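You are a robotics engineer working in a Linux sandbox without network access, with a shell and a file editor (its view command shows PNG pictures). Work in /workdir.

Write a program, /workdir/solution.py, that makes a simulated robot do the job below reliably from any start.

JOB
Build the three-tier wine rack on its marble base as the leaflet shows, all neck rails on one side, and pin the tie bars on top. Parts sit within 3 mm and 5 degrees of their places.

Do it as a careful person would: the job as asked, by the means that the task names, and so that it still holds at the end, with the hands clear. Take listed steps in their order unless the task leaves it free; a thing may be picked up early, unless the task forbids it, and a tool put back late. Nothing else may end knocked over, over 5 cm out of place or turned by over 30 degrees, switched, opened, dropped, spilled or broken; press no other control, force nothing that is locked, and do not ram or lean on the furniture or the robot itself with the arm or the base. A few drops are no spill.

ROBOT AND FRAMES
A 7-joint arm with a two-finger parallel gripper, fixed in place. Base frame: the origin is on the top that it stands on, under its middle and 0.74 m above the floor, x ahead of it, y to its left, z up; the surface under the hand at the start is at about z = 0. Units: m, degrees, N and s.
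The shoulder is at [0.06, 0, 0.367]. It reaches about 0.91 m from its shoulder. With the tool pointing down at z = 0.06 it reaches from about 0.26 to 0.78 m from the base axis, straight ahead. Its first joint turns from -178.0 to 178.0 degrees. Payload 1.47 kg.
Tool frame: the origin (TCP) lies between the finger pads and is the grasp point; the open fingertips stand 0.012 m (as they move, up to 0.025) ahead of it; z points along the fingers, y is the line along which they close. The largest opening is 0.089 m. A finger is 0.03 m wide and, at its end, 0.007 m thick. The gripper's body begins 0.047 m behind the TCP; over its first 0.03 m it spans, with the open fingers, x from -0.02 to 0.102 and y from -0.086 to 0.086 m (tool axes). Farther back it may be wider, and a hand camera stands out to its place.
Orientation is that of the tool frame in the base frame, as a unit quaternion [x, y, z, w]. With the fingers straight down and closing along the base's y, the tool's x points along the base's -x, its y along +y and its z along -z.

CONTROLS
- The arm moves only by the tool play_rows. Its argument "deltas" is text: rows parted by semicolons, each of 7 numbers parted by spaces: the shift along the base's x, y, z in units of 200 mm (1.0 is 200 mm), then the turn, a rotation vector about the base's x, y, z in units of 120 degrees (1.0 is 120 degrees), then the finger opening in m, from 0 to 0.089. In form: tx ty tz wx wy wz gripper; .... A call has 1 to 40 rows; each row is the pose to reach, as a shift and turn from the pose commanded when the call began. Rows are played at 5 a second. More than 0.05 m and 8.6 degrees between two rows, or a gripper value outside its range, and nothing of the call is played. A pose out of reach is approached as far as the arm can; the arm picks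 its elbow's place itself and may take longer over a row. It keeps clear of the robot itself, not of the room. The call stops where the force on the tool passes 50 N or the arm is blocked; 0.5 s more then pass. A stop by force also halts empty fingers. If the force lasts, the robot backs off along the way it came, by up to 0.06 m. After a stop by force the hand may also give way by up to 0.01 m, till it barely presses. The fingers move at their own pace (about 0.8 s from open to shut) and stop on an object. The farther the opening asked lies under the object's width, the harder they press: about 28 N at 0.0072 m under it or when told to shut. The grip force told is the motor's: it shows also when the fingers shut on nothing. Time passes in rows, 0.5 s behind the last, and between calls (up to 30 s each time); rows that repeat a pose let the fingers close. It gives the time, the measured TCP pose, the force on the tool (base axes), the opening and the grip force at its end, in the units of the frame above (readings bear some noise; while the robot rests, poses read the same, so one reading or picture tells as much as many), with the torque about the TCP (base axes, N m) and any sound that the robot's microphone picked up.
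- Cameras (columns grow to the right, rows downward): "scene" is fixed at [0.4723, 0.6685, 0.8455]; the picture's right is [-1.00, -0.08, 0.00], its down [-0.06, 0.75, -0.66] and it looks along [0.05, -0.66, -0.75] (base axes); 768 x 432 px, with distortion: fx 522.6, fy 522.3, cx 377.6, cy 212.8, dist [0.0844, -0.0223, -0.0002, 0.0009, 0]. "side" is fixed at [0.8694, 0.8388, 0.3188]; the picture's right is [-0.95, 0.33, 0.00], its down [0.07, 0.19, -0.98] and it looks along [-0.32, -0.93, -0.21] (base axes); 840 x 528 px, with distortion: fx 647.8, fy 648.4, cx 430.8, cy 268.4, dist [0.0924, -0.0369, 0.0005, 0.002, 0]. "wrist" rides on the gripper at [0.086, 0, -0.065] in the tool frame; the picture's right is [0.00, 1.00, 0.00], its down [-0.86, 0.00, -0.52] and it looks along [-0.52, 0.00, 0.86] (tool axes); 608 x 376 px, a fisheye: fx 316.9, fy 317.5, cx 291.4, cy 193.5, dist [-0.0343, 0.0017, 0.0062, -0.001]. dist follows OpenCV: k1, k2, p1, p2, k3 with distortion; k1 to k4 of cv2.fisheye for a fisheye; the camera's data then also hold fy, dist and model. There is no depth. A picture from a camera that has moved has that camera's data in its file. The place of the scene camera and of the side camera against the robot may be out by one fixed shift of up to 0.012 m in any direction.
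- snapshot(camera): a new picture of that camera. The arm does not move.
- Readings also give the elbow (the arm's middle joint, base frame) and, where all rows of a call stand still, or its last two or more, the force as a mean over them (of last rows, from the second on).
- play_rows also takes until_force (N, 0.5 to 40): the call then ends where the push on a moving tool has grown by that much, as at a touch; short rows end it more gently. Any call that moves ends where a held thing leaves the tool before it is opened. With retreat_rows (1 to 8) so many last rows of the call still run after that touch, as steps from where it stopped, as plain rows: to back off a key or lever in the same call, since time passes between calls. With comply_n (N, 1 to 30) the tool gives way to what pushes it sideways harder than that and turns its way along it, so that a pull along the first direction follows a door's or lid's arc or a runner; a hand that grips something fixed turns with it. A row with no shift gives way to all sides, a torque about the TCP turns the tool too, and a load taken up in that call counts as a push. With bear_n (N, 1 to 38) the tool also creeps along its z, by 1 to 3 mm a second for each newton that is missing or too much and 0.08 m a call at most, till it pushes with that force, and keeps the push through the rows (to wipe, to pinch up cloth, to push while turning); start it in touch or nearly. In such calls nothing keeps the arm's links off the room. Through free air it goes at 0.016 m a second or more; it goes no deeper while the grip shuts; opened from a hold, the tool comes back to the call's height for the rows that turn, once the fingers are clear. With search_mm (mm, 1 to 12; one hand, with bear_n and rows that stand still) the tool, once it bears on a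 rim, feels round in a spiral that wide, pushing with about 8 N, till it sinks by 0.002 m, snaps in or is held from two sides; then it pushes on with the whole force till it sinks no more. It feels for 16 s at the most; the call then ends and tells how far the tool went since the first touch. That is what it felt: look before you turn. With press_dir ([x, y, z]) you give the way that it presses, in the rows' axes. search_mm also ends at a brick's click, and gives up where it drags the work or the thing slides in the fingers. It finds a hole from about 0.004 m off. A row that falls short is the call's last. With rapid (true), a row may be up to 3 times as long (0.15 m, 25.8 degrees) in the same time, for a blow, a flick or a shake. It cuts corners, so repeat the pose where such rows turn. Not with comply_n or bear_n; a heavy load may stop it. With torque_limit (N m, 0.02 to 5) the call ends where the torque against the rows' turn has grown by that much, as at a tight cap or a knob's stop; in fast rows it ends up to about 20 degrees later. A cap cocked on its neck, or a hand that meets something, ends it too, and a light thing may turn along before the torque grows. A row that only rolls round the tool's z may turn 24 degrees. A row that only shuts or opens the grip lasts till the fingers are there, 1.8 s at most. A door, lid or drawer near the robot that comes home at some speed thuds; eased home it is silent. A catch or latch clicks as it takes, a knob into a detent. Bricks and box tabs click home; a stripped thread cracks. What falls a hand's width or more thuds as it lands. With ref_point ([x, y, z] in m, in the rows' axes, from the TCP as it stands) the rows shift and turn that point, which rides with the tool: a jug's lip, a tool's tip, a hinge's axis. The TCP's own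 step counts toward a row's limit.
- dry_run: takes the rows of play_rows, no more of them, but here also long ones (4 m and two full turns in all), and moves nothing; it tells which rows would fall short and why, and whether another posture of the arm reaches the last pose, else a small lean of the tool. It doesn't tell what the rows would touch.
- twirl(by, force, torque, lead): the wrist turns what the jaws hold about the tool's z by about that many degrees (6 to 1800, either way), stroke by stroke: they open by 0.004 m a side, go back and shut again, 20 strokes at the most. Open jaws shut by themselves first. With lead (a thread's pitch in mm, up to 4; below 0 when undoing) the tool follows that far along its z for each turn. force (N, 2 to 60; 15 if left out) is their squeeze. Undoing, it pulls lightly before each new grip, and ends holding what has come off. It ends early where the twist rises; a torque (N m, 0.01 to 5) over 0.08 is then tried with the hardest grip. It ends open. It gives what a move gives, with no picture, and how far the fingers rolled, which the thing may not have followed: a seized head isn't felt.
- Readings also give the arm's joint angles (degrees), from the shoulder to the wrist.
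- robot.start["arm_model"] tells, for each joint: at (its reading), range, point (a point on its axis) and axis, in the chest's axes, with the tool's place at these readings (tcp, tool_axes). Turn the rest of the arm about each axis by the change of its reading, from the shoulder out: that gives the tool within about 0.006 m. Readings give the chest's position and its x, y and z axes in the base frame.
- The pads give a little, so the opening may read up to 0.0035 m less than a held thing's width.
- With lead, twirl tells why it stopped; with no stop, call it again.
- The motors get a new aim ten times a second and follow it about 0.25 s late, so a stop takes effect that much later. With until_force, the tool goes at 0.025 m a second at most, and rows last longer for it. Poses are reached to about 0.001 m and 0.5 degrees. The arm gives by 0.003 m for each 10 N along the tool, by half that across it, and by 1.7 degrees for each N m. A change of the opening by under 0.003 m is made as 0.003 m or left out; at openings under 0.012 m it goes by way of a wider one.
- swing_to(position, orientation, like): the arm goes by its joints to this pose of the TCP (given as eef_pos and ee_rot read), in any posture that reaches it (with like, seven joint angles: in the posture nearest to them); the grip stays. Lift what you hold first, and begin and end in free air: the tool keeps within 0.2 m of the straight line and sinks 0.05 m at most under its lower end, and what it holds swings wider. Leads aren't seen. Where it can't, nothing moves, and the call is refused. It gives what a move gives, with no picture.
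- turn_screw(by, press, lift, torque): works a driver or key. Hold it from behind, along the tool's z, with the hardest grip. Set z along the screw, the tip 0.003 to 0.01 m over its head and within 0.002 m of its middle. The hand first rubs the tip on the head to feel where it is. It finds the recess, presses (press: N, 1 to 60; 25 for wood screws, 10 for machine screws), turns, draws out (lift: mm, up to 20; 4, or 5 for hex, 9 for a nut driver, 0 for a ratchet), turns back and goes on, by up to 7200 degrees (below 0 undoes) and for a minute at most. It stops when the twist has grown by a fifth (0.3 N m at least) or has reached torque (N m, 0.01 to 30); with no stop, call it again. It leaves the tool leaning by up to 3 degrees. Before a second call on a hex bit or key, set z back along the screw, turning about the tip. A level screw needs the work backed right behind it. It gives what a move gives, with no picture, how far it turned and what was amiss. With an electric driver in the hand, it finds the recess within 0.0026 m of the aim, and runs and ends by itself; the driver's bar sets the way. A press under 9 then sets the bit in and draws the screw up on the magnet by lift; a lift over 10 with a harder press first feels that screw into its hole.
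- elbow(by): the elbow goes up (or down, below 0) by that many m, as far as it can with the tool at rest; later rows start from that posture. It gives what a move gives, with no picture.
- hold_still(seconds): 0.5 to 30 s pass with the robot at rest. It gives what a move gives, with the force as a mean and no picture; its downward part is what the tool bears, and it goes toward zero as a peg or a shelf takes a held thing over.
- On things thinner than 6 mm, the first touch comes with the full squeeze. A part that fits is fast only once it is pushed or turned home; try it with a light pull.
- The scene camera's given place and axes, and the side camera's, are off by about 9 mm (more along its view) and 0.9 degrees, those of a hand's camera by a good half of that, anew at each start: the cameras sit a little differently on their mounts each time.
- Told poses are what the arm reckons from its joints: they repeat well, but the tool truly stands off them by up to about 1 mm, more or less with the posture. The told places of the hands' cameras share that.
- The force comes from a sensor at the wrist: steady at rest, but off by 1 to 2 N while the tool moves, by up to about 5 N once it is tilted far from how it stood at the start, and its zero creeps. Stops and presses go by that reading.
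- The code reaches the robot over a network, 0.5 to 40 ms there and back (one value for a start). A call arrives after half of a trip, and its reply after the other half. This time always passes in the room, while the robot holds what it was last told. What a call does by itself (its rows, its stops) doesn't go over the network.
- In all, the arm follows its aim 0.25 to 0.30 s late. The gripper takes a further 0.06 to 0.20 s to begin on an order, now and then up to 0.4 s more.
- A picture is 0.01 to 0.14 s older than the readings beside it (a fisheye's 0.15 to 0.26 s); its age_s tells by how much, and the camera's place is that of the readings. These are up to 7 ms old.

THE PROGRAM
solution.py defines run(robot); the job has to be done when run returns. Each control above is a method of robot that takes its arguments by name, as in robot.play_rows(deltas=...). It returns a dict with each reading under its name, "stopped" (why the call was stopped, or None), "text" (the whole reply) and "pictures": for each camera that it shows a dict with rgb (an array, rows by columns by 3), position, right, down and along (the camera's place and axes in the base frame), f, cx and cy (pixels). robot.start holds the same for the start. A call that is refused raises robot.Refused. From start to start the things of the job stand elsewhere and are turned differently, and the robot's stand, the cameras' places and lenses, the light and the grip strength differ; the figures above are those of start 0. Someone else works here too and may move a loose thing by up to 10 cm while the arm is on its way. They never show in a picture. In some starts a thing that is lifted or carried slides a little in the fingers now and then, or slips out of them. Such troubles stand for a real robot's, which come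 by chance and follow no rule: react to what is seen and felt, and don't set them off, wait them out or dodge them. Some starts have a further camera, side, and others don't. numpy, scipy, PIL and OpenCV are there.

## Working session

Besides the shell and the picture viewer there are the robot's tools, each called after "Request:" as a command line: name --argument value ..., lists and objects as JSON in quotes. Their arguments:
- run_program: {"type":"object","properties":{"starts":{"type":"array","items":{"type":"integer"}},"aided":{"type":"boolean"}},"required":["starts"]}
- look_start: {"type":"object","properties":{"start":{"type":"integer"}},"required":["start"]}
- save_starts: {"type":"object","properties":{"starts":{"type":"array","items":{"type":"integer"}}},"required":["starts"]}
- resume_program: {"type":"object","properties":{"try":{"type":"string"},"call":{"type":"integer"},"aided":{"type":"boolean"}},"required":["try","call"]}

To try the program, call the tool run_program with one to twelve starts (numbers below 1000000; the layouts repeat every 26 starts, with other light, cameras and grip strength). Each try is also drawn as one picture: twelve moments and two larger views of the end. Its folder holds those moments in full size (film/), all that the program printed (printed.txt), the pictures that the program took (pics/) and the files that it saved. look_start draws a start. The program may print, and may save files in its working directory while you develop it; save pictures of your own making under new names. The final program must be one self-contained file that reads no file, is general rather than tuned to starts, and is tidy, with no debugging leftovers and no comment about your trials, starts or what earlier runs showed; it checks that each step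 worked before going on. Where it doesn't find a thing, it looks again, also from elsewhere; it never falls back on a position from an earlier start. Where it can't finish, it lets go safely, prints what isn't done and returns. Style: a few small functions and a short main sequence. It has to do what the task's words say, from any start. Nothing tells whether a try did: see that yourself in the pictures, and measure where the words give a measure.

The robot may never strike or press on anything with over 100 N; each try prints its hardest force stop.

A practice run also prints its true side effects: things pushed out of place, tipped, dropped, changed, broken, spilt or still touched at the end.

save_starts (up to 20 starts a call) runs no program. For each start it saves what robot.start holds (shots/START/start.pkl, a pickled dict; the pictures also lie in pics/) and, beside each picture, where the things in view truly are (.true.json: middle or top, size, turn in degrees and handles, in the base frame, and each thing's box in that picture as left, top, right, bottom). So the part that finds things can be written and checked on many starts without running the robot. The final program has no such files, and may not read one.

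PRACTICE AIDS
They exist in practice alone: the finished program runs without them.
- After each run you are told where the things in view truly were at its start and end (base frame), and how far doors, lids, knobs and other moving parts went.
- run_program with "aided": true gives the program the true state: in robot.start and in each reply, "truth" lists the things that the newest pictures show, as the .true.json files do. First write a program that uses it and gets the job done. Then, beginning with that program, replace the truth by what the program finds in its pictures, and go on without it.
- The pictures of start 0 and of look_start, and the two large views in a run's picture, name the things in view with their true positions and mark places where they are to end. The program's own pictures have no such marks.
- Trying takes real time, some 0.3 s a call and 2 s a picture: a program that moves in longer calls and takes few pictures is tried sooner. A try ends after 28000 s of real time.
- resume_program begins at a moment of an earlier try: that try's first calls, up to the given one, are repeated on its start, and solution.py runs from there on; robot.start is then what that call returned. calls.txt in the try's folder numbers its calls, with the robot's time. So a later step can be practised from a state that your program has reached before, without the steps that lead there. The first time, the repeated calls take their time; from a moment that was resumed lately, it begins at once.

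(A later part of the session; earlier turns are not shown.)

View /workdir/v/m0.png

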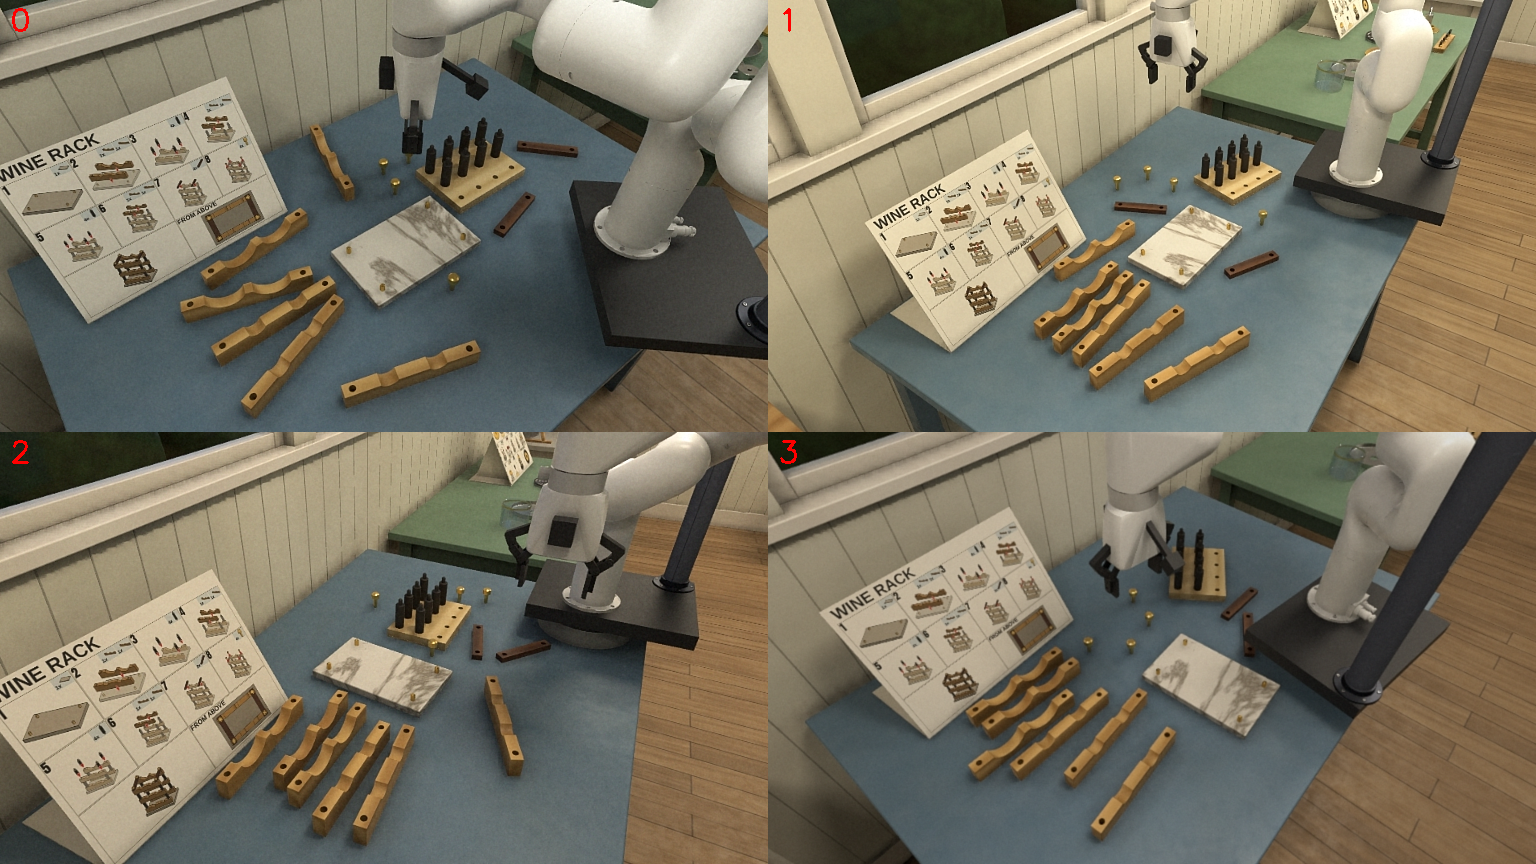

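View /workdir/v/m4.png

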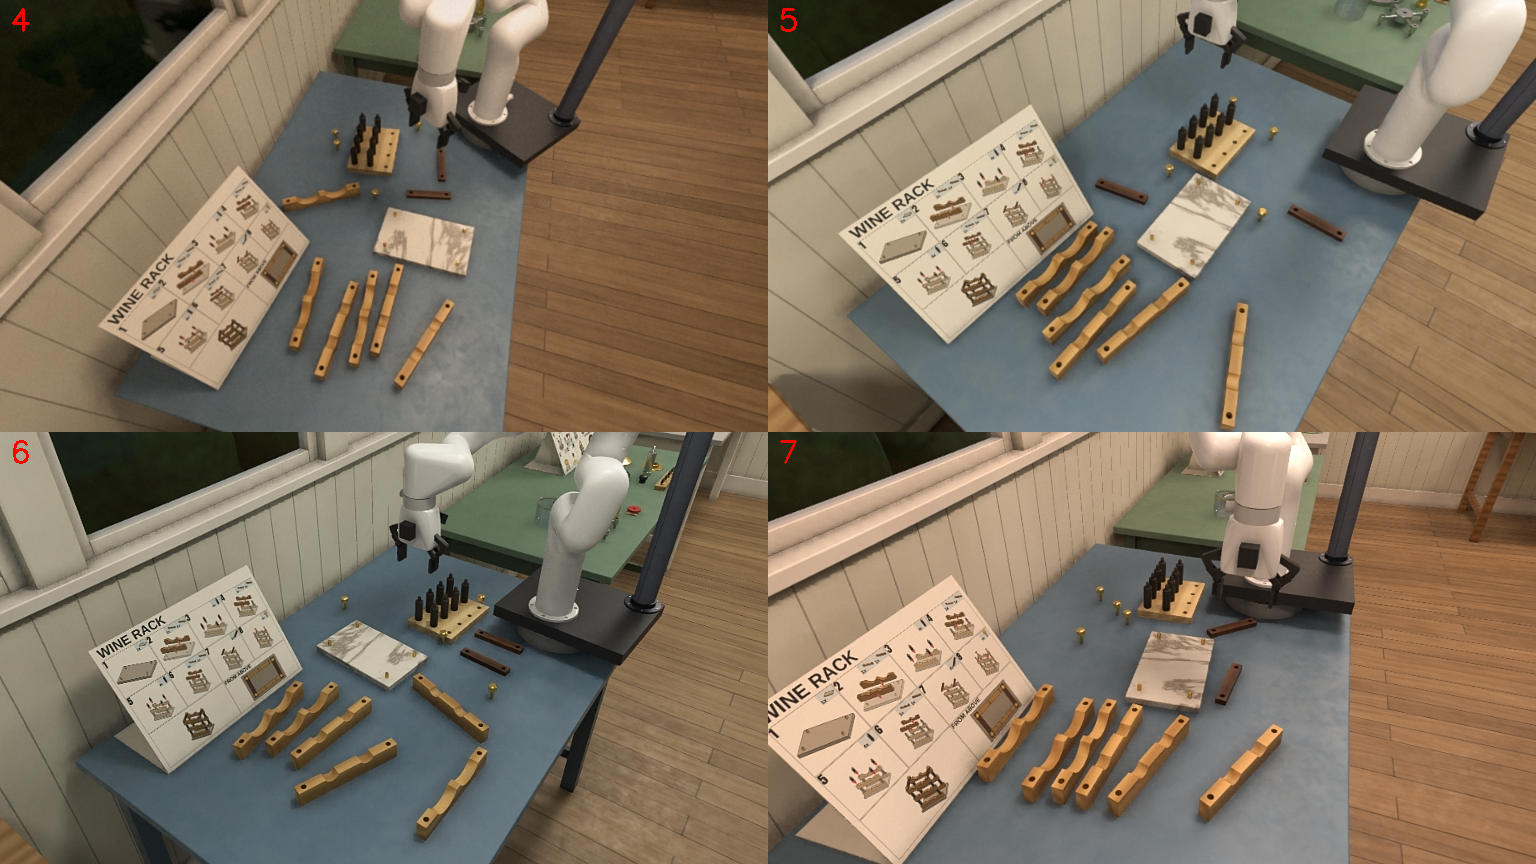

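View /workdir/v/m8.png

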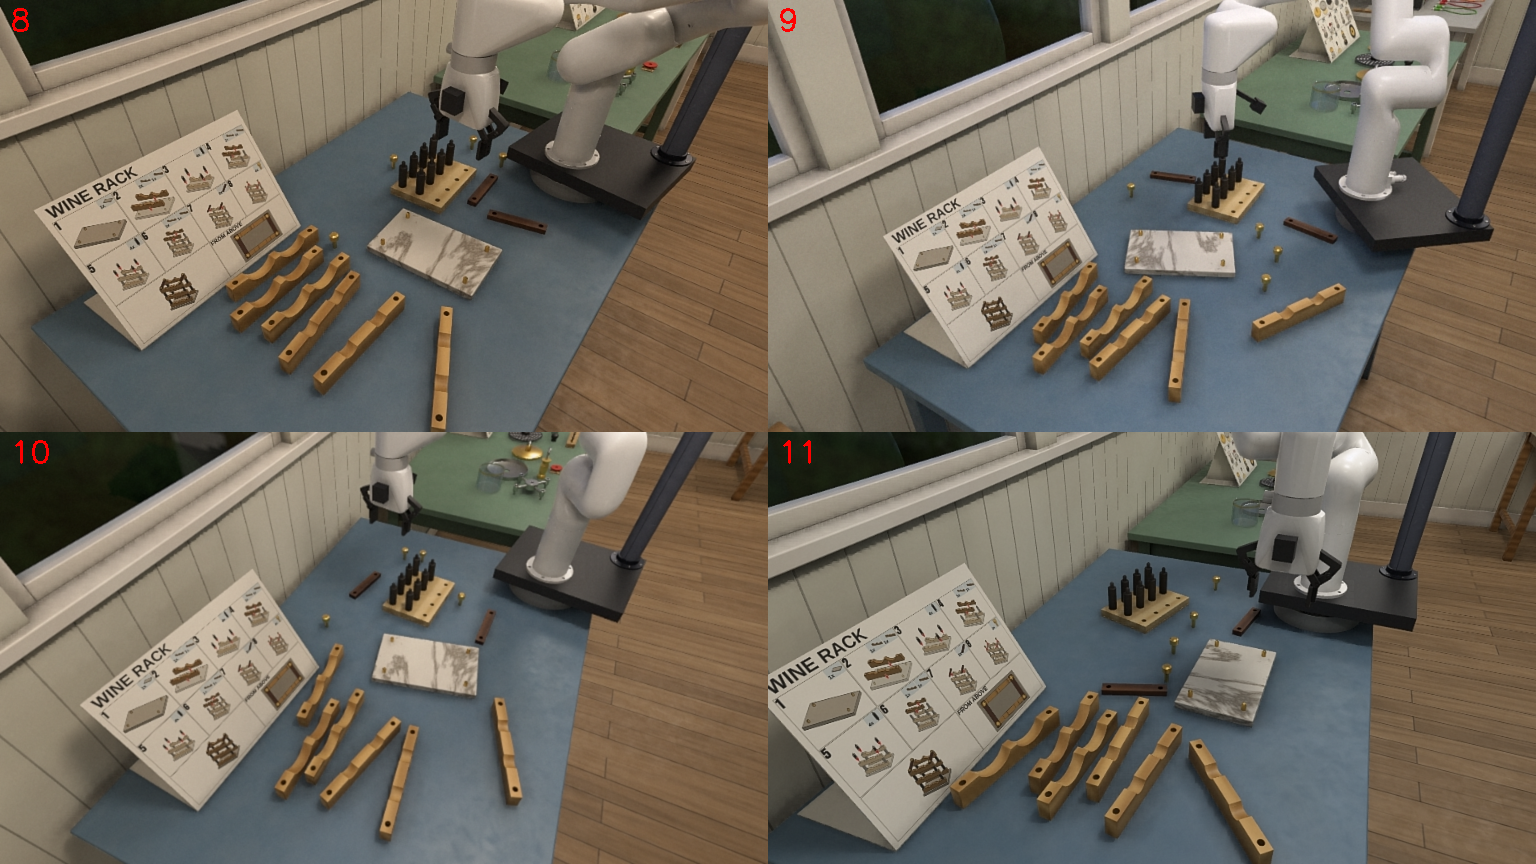

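View /workdir/v/m12.png

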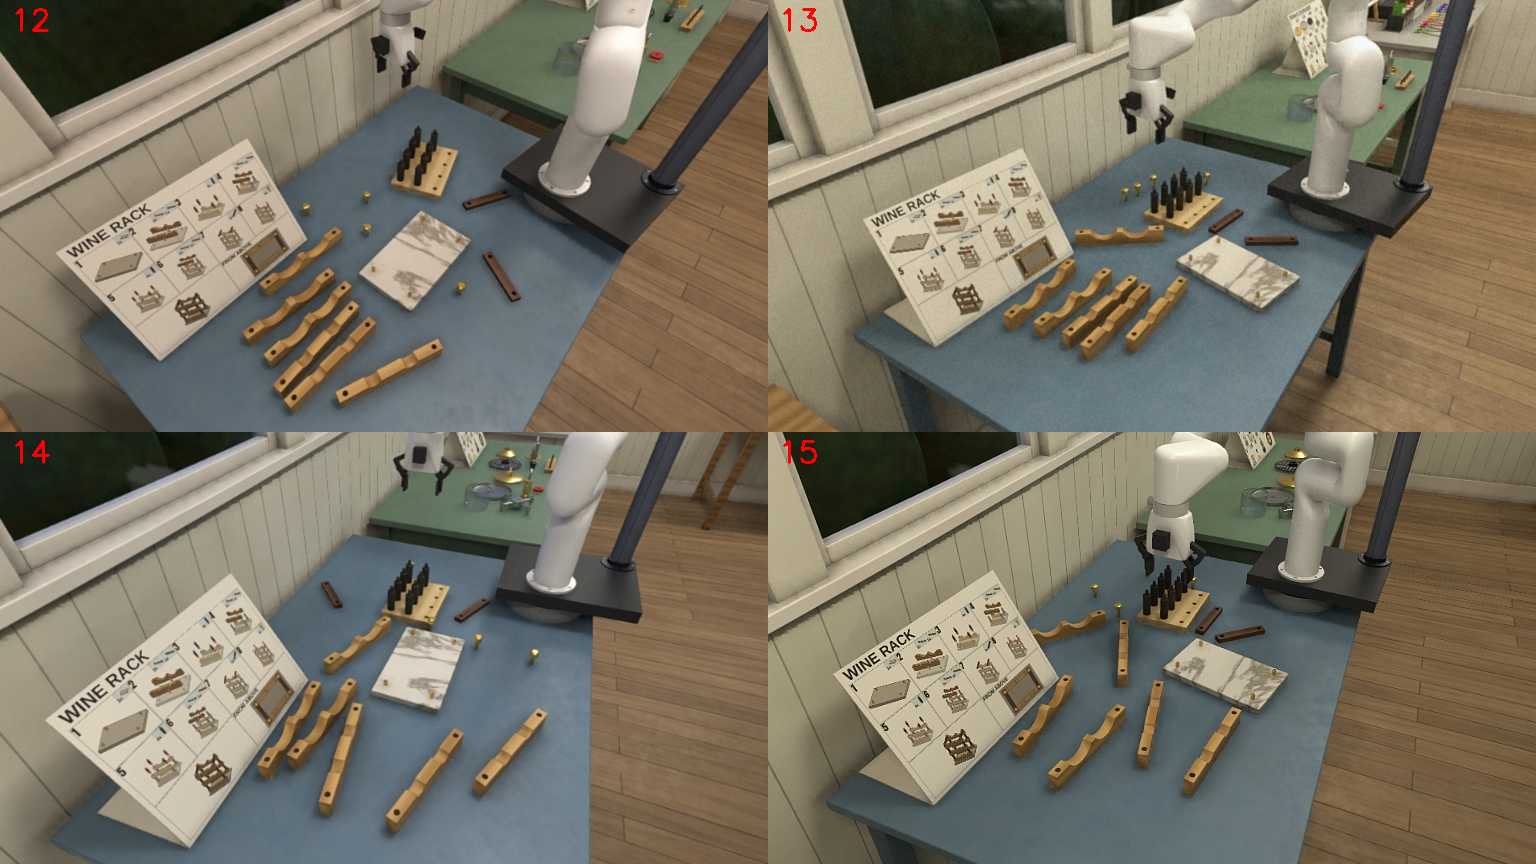

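View /workdir/v/m16.png

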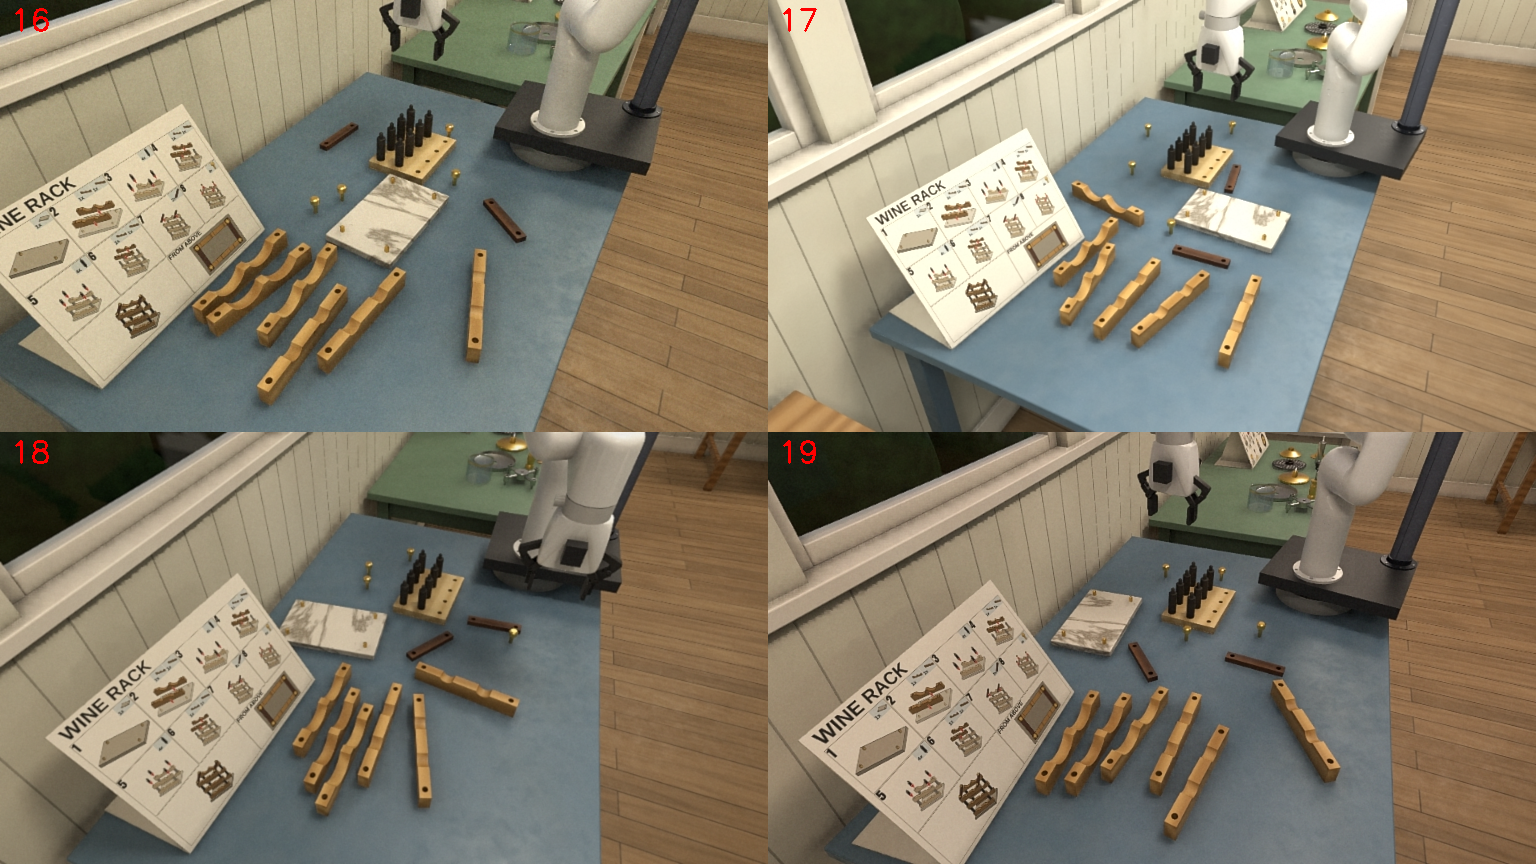

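View /workdir/v/m20.png

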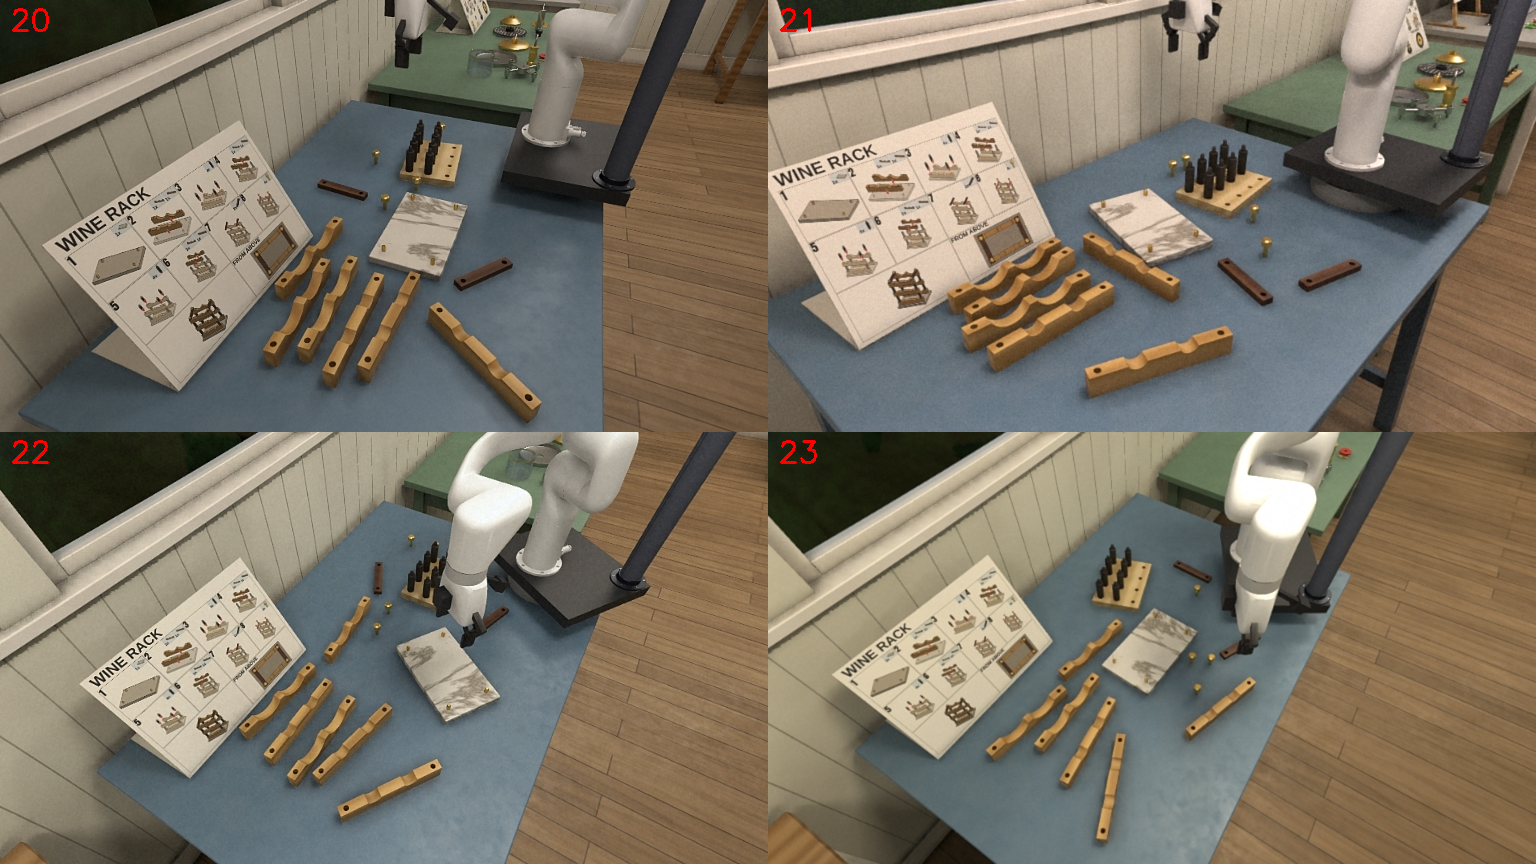

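```bash
cd /workdir && cat > plot_layouts.py <<'E'
import pickle,json,glob
import numpy as np, cv2
def truth(s):
    names={}
    for f in glob.glob(f'shots/{s}/pics/*.true.json'):
        for t in json.load(open(f))['things']:
            names[(t['name'],tuple(t['centre']))]=t
    return list(names.values())
def proj(p,P):
    d=P-p['position']; x=d@p['right']; y=d@p['down']; z=d@p['along']
    x=x/z;y=y/z;r2=x*x+y*y;k1,k2,p1,p2,k3=p['dist']
    g=1+k1*r2+k2*r2**2+k3*r2**3
    return np.stack([p['f']*(x*g+2*p1*x*y+p2*(r2+2*x*x))+p['cx'],p['fy']*(y*g+p1*(r2+2*y*y)+2*p2*x*y)+p['cy']],-1)
if __name__=='__main__':
  tiles=[]
  for s in range(26):
    d=pickle.load(open(f'shots/{s}/start.pkl','rb'))
    p=d['pictures']['scene']
    res=0.003
    xs=np.arange(1.05,-0.3,-res); ys=np.arange(0.75,-0.75,-res)
    X,Y=np.meshgrid(xs,ys,indexing='ij')
    uv=proj(p,np.stack([X,Y,0*X+0.0],-1)).astype(np.float32)
    im=cv2.remap(p['rgb'][...,::-1].copy(),uv[...,0],uv[...,1],cv2.INTER_LINEAR)
    px=lambda x,y:(int((0.75-y)/res),int((1.05-x)/res))
    for r in (0.26,0.78): cv2.circle(im,px(0,0),int(r/res),(0,0,255),1)
    for t in truth(s):
        a=np.radians(t['yaw']);u=np.array([np.cos(a),np.sin(a)]);v=np.array([-u[1],u[0]])
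        c=np.array(t['centre'][:2])
        pts=[px(*(c+i*u*t['size'][0]/2+j*v*t['size'][1]/2)) for i,j in((1,1),(1,-1),(-1,-1),(-1,1))]
        cv2.polylines(im,[np.array(pts)],True,(0,255,0),1)
    cv2.putText(im,str(s),(10,30),0,1,(0,0,255),2)
    tiles.append(im)
    T=truth(s)
    print(s,'base',[(t['centre'],t['yaw'],round(np.hypot(*t['centre'][:2]),2)) for t in T if t['name']=='marble base'],'rails r',sorted(round(float(np.hypot(*t['centre'][:2])),2) for t in T if 'rail' in t['name']), 'posts',np.round([f([np.hypot(*t['centre'][:2]) for t in T if 'post' in t['name']]) for f in (min,max)],2),{tuple(t['size']) for t in T}.__len__())
  tiles+= [0*tiles[0]]
  for k in range(3):
    cv2.imwrite(f'v/top{k}.png',np.vstack([np.hstack(tiles[k*9+3*i:k*9+3*i+3]) for i in range(3)]))
E
python3 plot_layouts.py
```

```text
0 base [([0.462, -0.002, 0.018], -139.0, np.float64(0.46))] rails r [0.52, 0.68, 0.69, 0.71, 0.76, 0.76] posts [0.39 0.47] 4
1 base [([0.416, -0.294, 0.018], 172.0, np.float64(0.51))] rails r [0.72, 0.74, 0.78, 0.78, 0.8, 0.81] posts [0.27 0.4 ] 4
2 base [([0.416, -0.369, 0.018], 83.0, np.float64(0.56))] rails r [0.48, 0.73, 0.76, 0.76, 0.77, 0.85] posts [0.36 0.47] 4
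3 base [([0.13, 0.323, 0.018], -167.0, np.float64(0.35))] rails r [0.6, 0.6, 0.68, 0.73, 0.75, 0.76] posts [0.38 0.51] 4
4 base [([0.51, 0.198, 0.018], 124.0, np.float64(0.55))] rails r [0.66, 0.78, 0.82, 0.83, 0.88, 0.89] posts [0.41 0.52] 4
5 base [([0.444, -0.305, 0.018], 178.0, np.float64(0.54))] rails r [0.7, 0.76, 0.84, 0.84, 0.86, 0.87] posts [0.41 0.53] 4
6 base [([0.421, -0.326, 0.018], -91.0, np.float64(0.53))] rails r [0.47, 0.67, 0.73, 0.76, 0.77, 0.83] posts [0.27 0.39] 4
7 base [([0.407, -0.162, 0.018], -176.0, np.float64(0.44))] rails r [0.67, 0.71, 0.73, 0.74, 0.77, 0.8] posts [0.25 0.34] 4
8 base [([0.488, -0.07, 0.018], 102.0, np.float64(0.49))] rails r [0.72, 0.77, 0.79, 0.8, 0.82, 0.83] posts [0.33 0.47] 4
9 base [([0.549, 0.076, 0.018], -12.0, np.float64(0.55))] rails r [0.47, 0.72, 0.77, 0.78, 0.85, 0.87] posts [0.39 0.48] 4
10 base [([0.496, -0.146, 0.018], 112.0, np.float64(0.52))] rails r [0.63, 0.77, 0.8, 0.82, 0.82, 0.88] posts [0.36 0.49] 4
11 base [([0.403, -0.124, 0.018], 2.0, np.float64(0.42))] rails r [0.73, 0.73, 0.76, 0.79, 0.81, 0.89] posts [0.42 0.55] 4
12 base [([0.468, -0.126, 0.018], -172.0, np.float64(0.48))] rails r [0.72, 0.75, 0.79, 0.79, 0.8, 0.81] posts [0.39 0.46] 4
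13 base [([0.425, -0.038, 0.018], 86.0, np.float64(0.43))] rails r [0.62, 0.68, 0.76, 0.77, 0.81, 0.86] posts [0.38 0.51] 4
14 base [([0.414, -0.256, 0.018], 179.0, np.float64(0.49))] rails r [0.58, 0.6, 0.73, 0.77, 0.8, 0.83] posts [0.35 0.46] 4
15 base [([0.483, -0.059, 0.018], 81.0, np.float64(0.49))] rails r [0.62, 0.72, 0.74, 0.74, 0.88, 0.89] posts [0.35 0.49] 4
16 base [([0.463, -0.253, 0.018], 174.0, np.float64(0.53))] rails r [0.61, 0.76, 0.8, 0.85, 0.86, 0.86] posts [0.33 0.46] 4
17 base [([0.451, -0.104, 0.018], -85.0, np.float64(0.46))] rails r [0.71, 0.77, 0.82, 0.83, 0.85, 0.89] posts [0.37 0.49] 4
18 base [([0.453, -0.459, 0.018], -84.0, np.float64(0.64))] rails r [0.55, 0.74, 0.75, 0.79, 0.83, 0.84] posts [0.29 0.44] 4
19 base [([0.448, -0.448, 0.018], 15.0, np.float64(0.63))] rails r [0.56, 0.71, 0.74, 0.76, 0.81, 0.85] posts [0.31 0.44] 4
20 base [([0.28, 0.401, 0.018], -91.0, np.float64(0.49))] rails r [0.7, 0.72, 0.74, 0.77, 0.78, 0.83] posts [0.35 0.42] 4
21 base [([0.487, -0.231, 0.018], 76.0, np.float64(0.54))] rails r [0.64, 0.77, 0.83, 0.84, 0.85, 0.85] posts [0.28 0.41] 4
22 base [([0.463, 0.168, 0.018], 90.0, np.float64(0.49))] rails r [0.64, 0.8, 0.83, 0.85, 0.86, 0.88] posts [0.3  0.42] 4
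23 base [([0.367, 0.311, 0.018], -125.0, np.float64(0.48))] rails r [0.53, 0.63, 0.78, 0.79, 0.84, 0.87] posts [0.45 0.54] 4
24 base [([0.449, -0.223, 0.018], -104.0, np.float64(0.5))] rails r [0.7, 0.74, 0.75, 0.77, 0.8, 0.83] posts [0.3  0.44] 4
25 base [([0.44, 0.143, 0.018], -48.0, np.float64(0.46))] rails r [0.62, 0.63, 0.74, 0.77, 0.78, 0.8] posts [0.29 0.39] 4
```

View /workdir/v/top0.png

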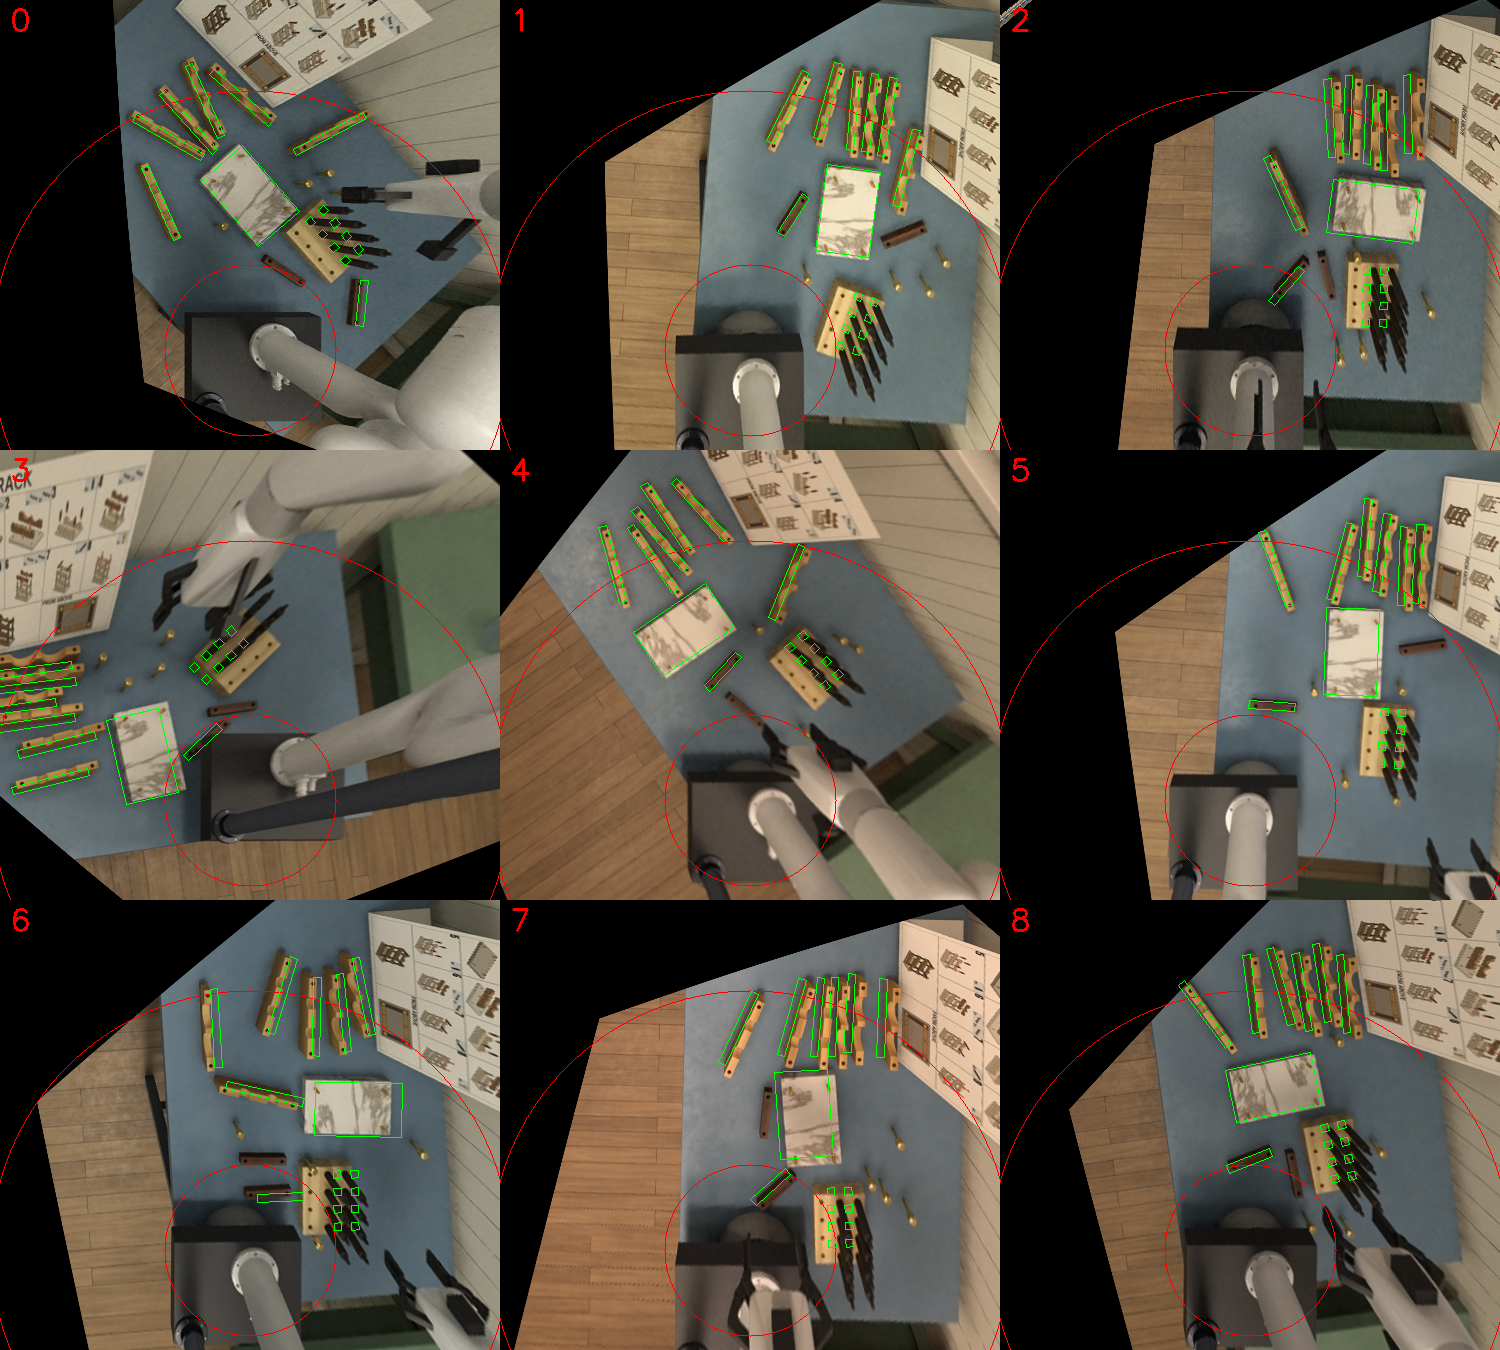

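View /workdir/v/top1.png

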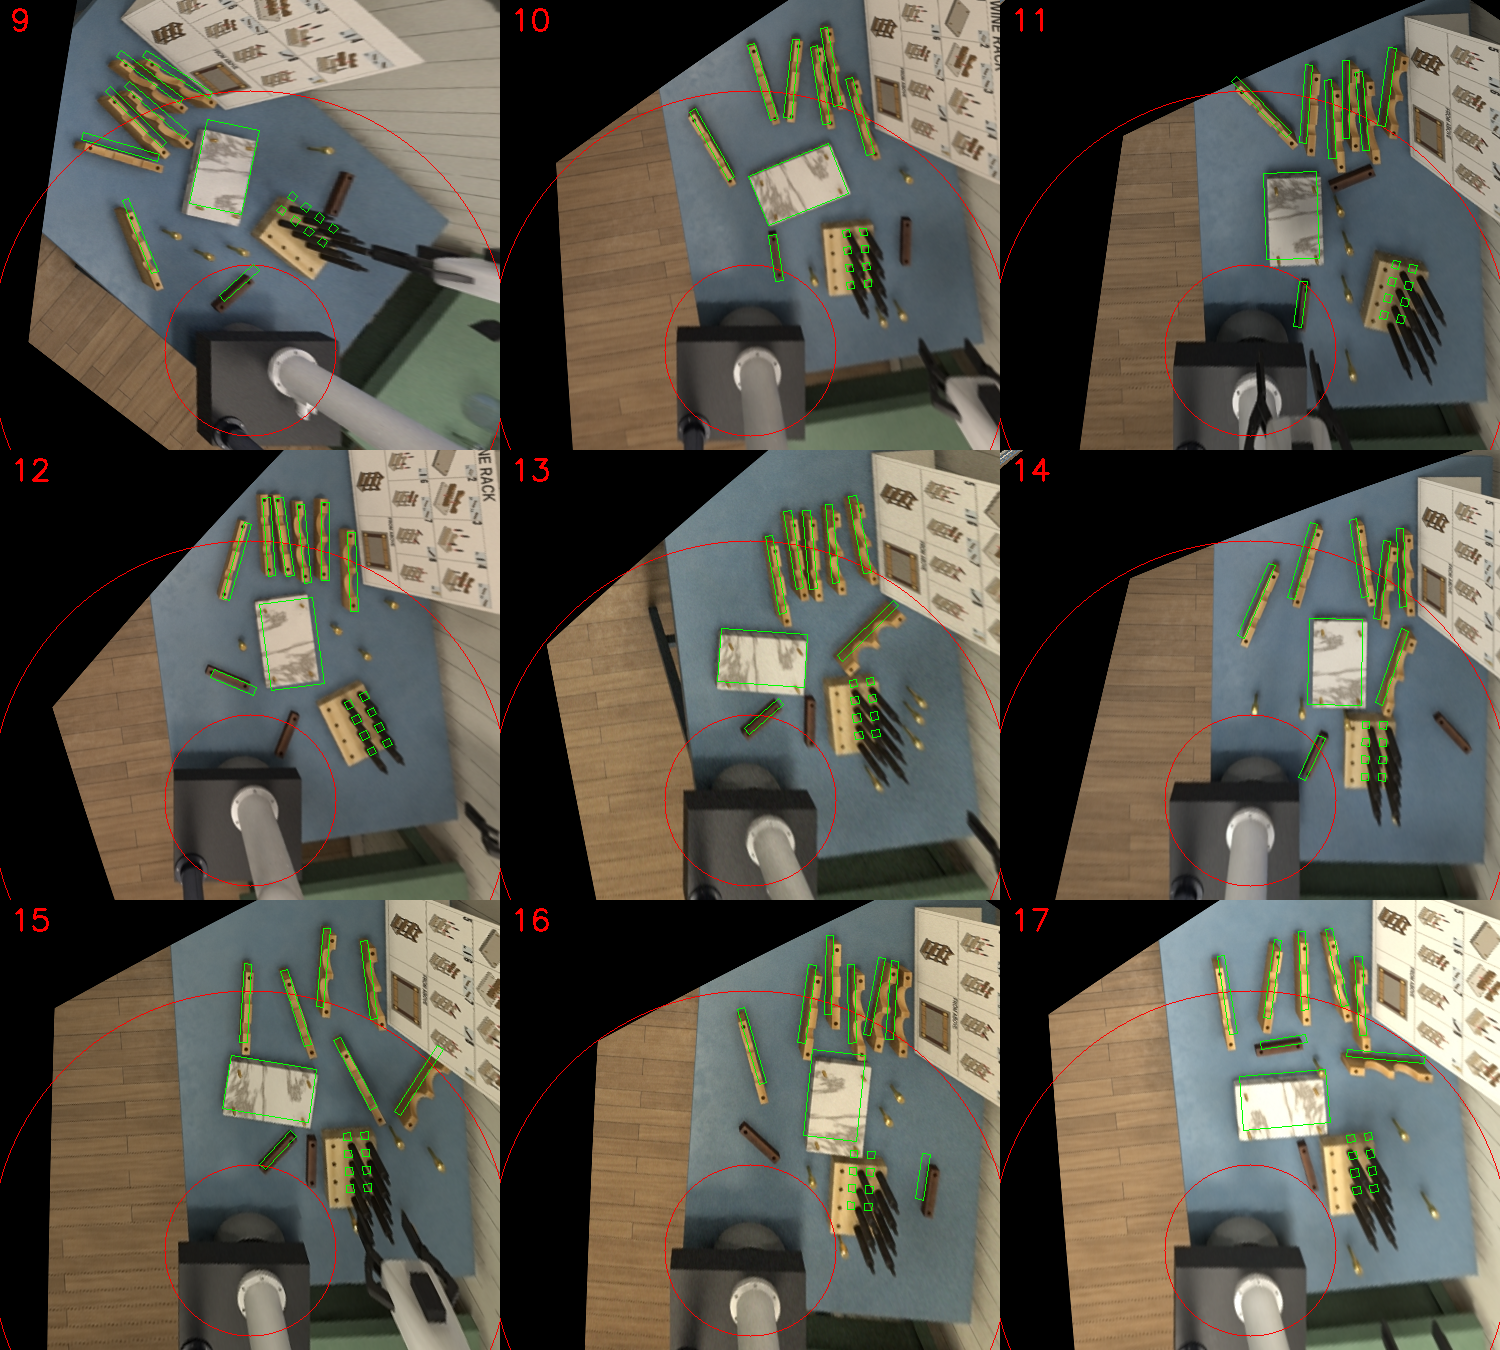

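View /workdir/v/top2.png

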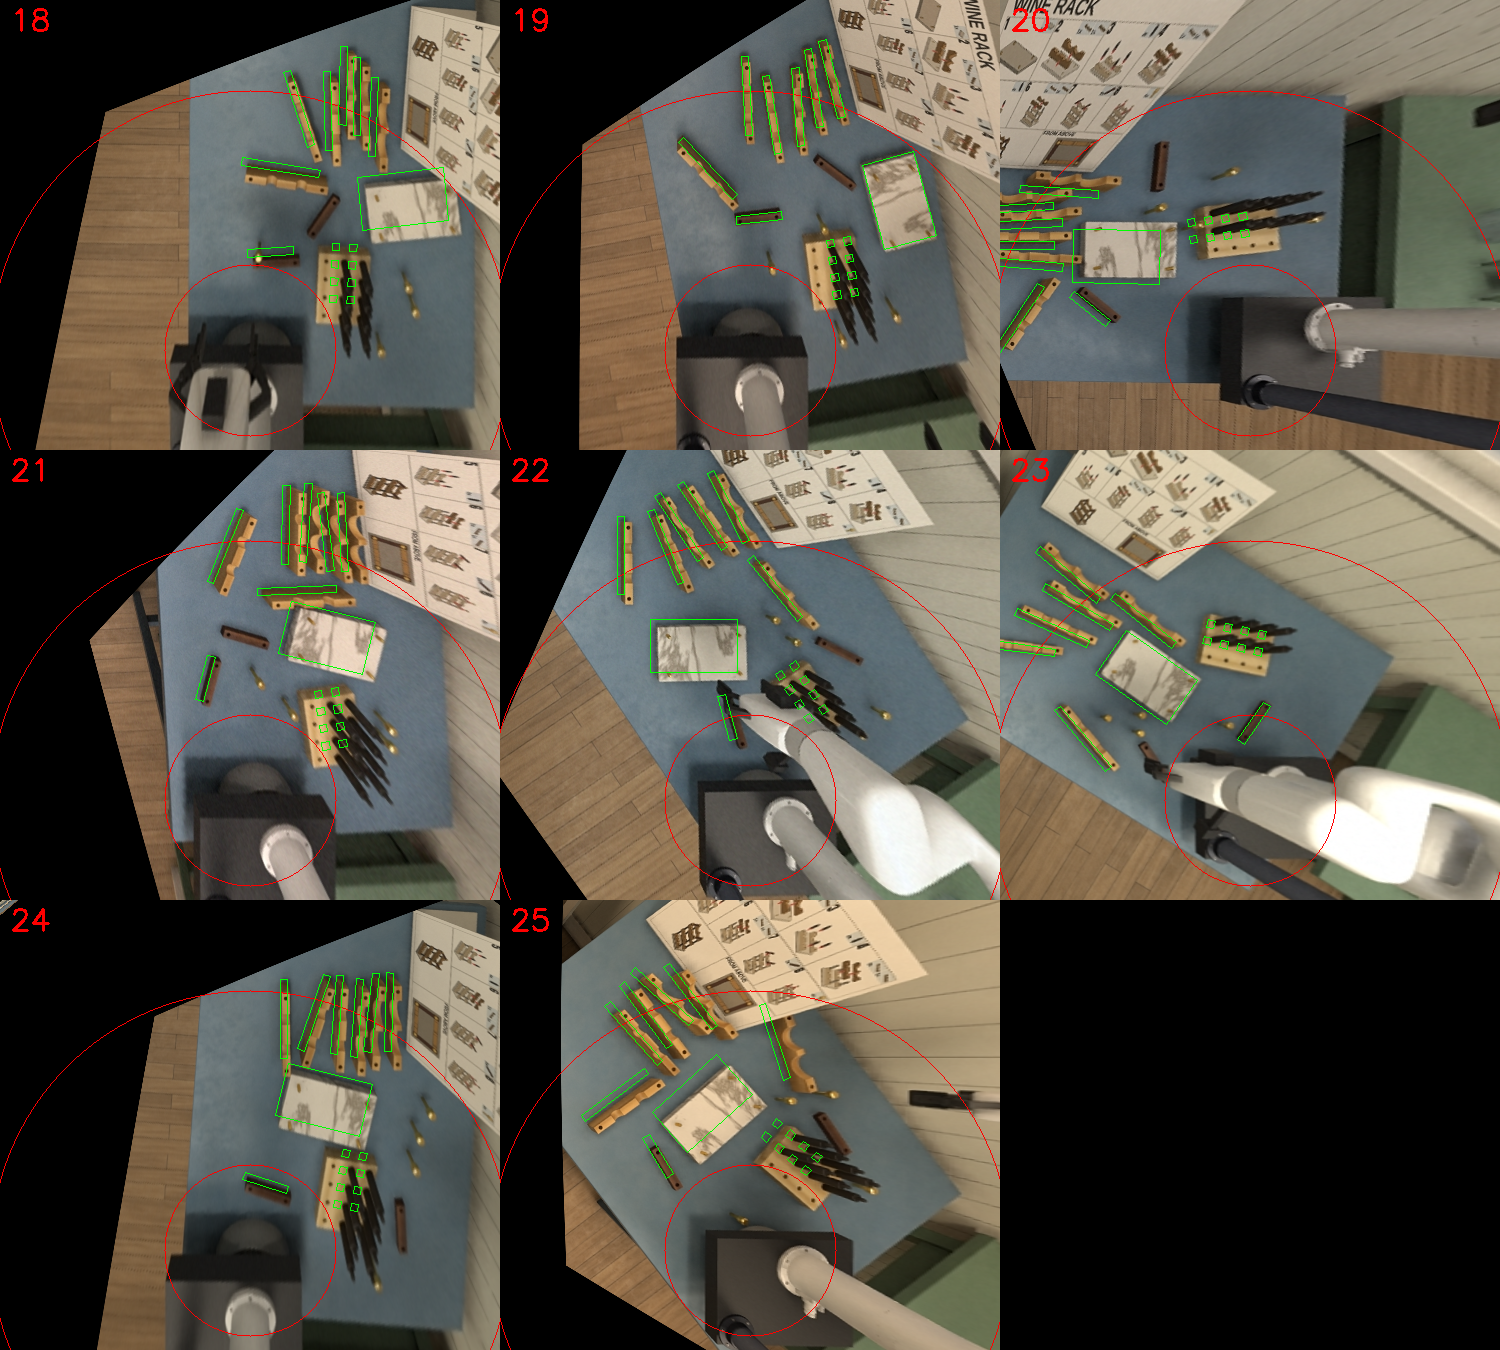

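```bash
cd /workdir && cat > solution.py <<'E'
import numpy as np, pickle, time
from scipy.spatial.transform import Rotation as Rot

LOG=[]
def orient(yaw, lean=0.0):
    c,s=np.cos(yaw),np.sin(yaw)
    R=np.array([[c,s,0],[s,-c,0],[0,0,-1.0]])
    return R@Rot.from_rotvec([0,lean,0]).as_matrix()

def run(robot):
    st={'r':robot.start}
    def keep(r,tag):
        st['r']=r
        LOG.append((tag,{k:(v if k!='pictures' else {c:dict(p) for c,p in v.items()}) for k,v in r.items()}))
        print(tag,r['clock'],r['eef_pos'],r['ee_rot'],r.get('joint angles'),r['stopped'],list(r['pictures'].keys()),time.time()%1000)
    def move(p,R,g=0.089):
        r=st['r'];p0=np.array(r['eef_pos']);R0=Rot.from_quat(r['ee_rot'])
        w=np.degrees((Rot.from_matrix(R)*R0.inv()).as_rotvec());d=np.array(p)-p0
        n=int(max(np.linalg.norm(d)/0.04,np.linalg.norm(w)/8))+1
        rows=[np.r_[d*k/n/0.2,w*k/n/120,g] for k in range(1,n+1)]
        r=robot.play_rows(deltas=';'.join(' '.join('%.5f'%x for x in row) for row in rows))
        keep(r,'move')
        print('   err',np.round((np.array(r['eef_pos'])-p)*1000,2),np.round(np.degrees((Rot.from_quat(r['ee_rot'])*Rot.from_matrix(R).inv()).as_rotvec()),2))
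        return r
    def snap(c='wrist'):
        r=robot.snapshot(camera=c)
        LOG.append(('snap',{k:(v if k!='pictures' else {c:dict(p) for c,p in v.items()}) for k,v in r.items()}))
        print('snap',list(r.keys()),time.time()%1000)
    def look(target,yaw,dist,lean=0.0):
        R=orient(np.radians(yaw),np.radians(lean))
        cam=np.array(target)-R@np.array([-0.52,0,0.855])*dist
        r=move(cam-R@np.array([0.086,0,-0.065]),R)
        snap()
        return r
    print(dir(robot))
    print(robot.start['truth'] if 'truth' in robot.start else None)
    r=robot.swing_to(position=[0.45,0,0.3],orientation=Rot.from_matrix(orient(0)).as_quat().tolist(),like=[0,-10,0,120,0,60,0])
    keep(r,'swing');print(r['text'])
    r=look([0.462,0,0.02],0,0.40);print(r['text'])
    look([0.462,0,0.02],41,0.25)
    look([0.462,0,0.02],-49,0.25)
    look([0.505,0.115,0.03],41,0.20)
    look([0.505,0.115,0.03],41,0.14)
    look([0.505,0.115,0.03],41,0.25)
    look([0.441,0.267,0.04],24,0.25)
    look([0.441,0.267,0.04],114,0.2)
    look([0.441,0.267,0.04],114,0.2,-25)
    look([0.462,0,0.02],0,0.35)
    look([0.648,-0.24,0.04],28,0.25)
    look([0.648,-0.24,0.04],28,0.2,-25)
    look([0.52,-0.2,0.03],0,0.25)
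    look([0.40,-0.2,0.08],42,0.22)
    look([0.40,-0.2,0.07],42,0.18,-25)
    look([0.40,-0.2,0.07],0,0.3)
    look([0.26,-0.13,0.01],-30,0.25)
    look([0.35,0.09,0.03],30,0.25)
    look([0.35,0.09,0.03],70,0.15)
    look([0.35,0.09,0.03],70,0.14,-25)
    print(robot.dry_run(deltas='2 0 0 0 0 0 0.089; 4 0 0 0 0 0 0.089'))
    snap('scene');snap('side')
    pickle.dump(LOG,open('log.pkl','wb'))
E
```

```text
(no output)
```

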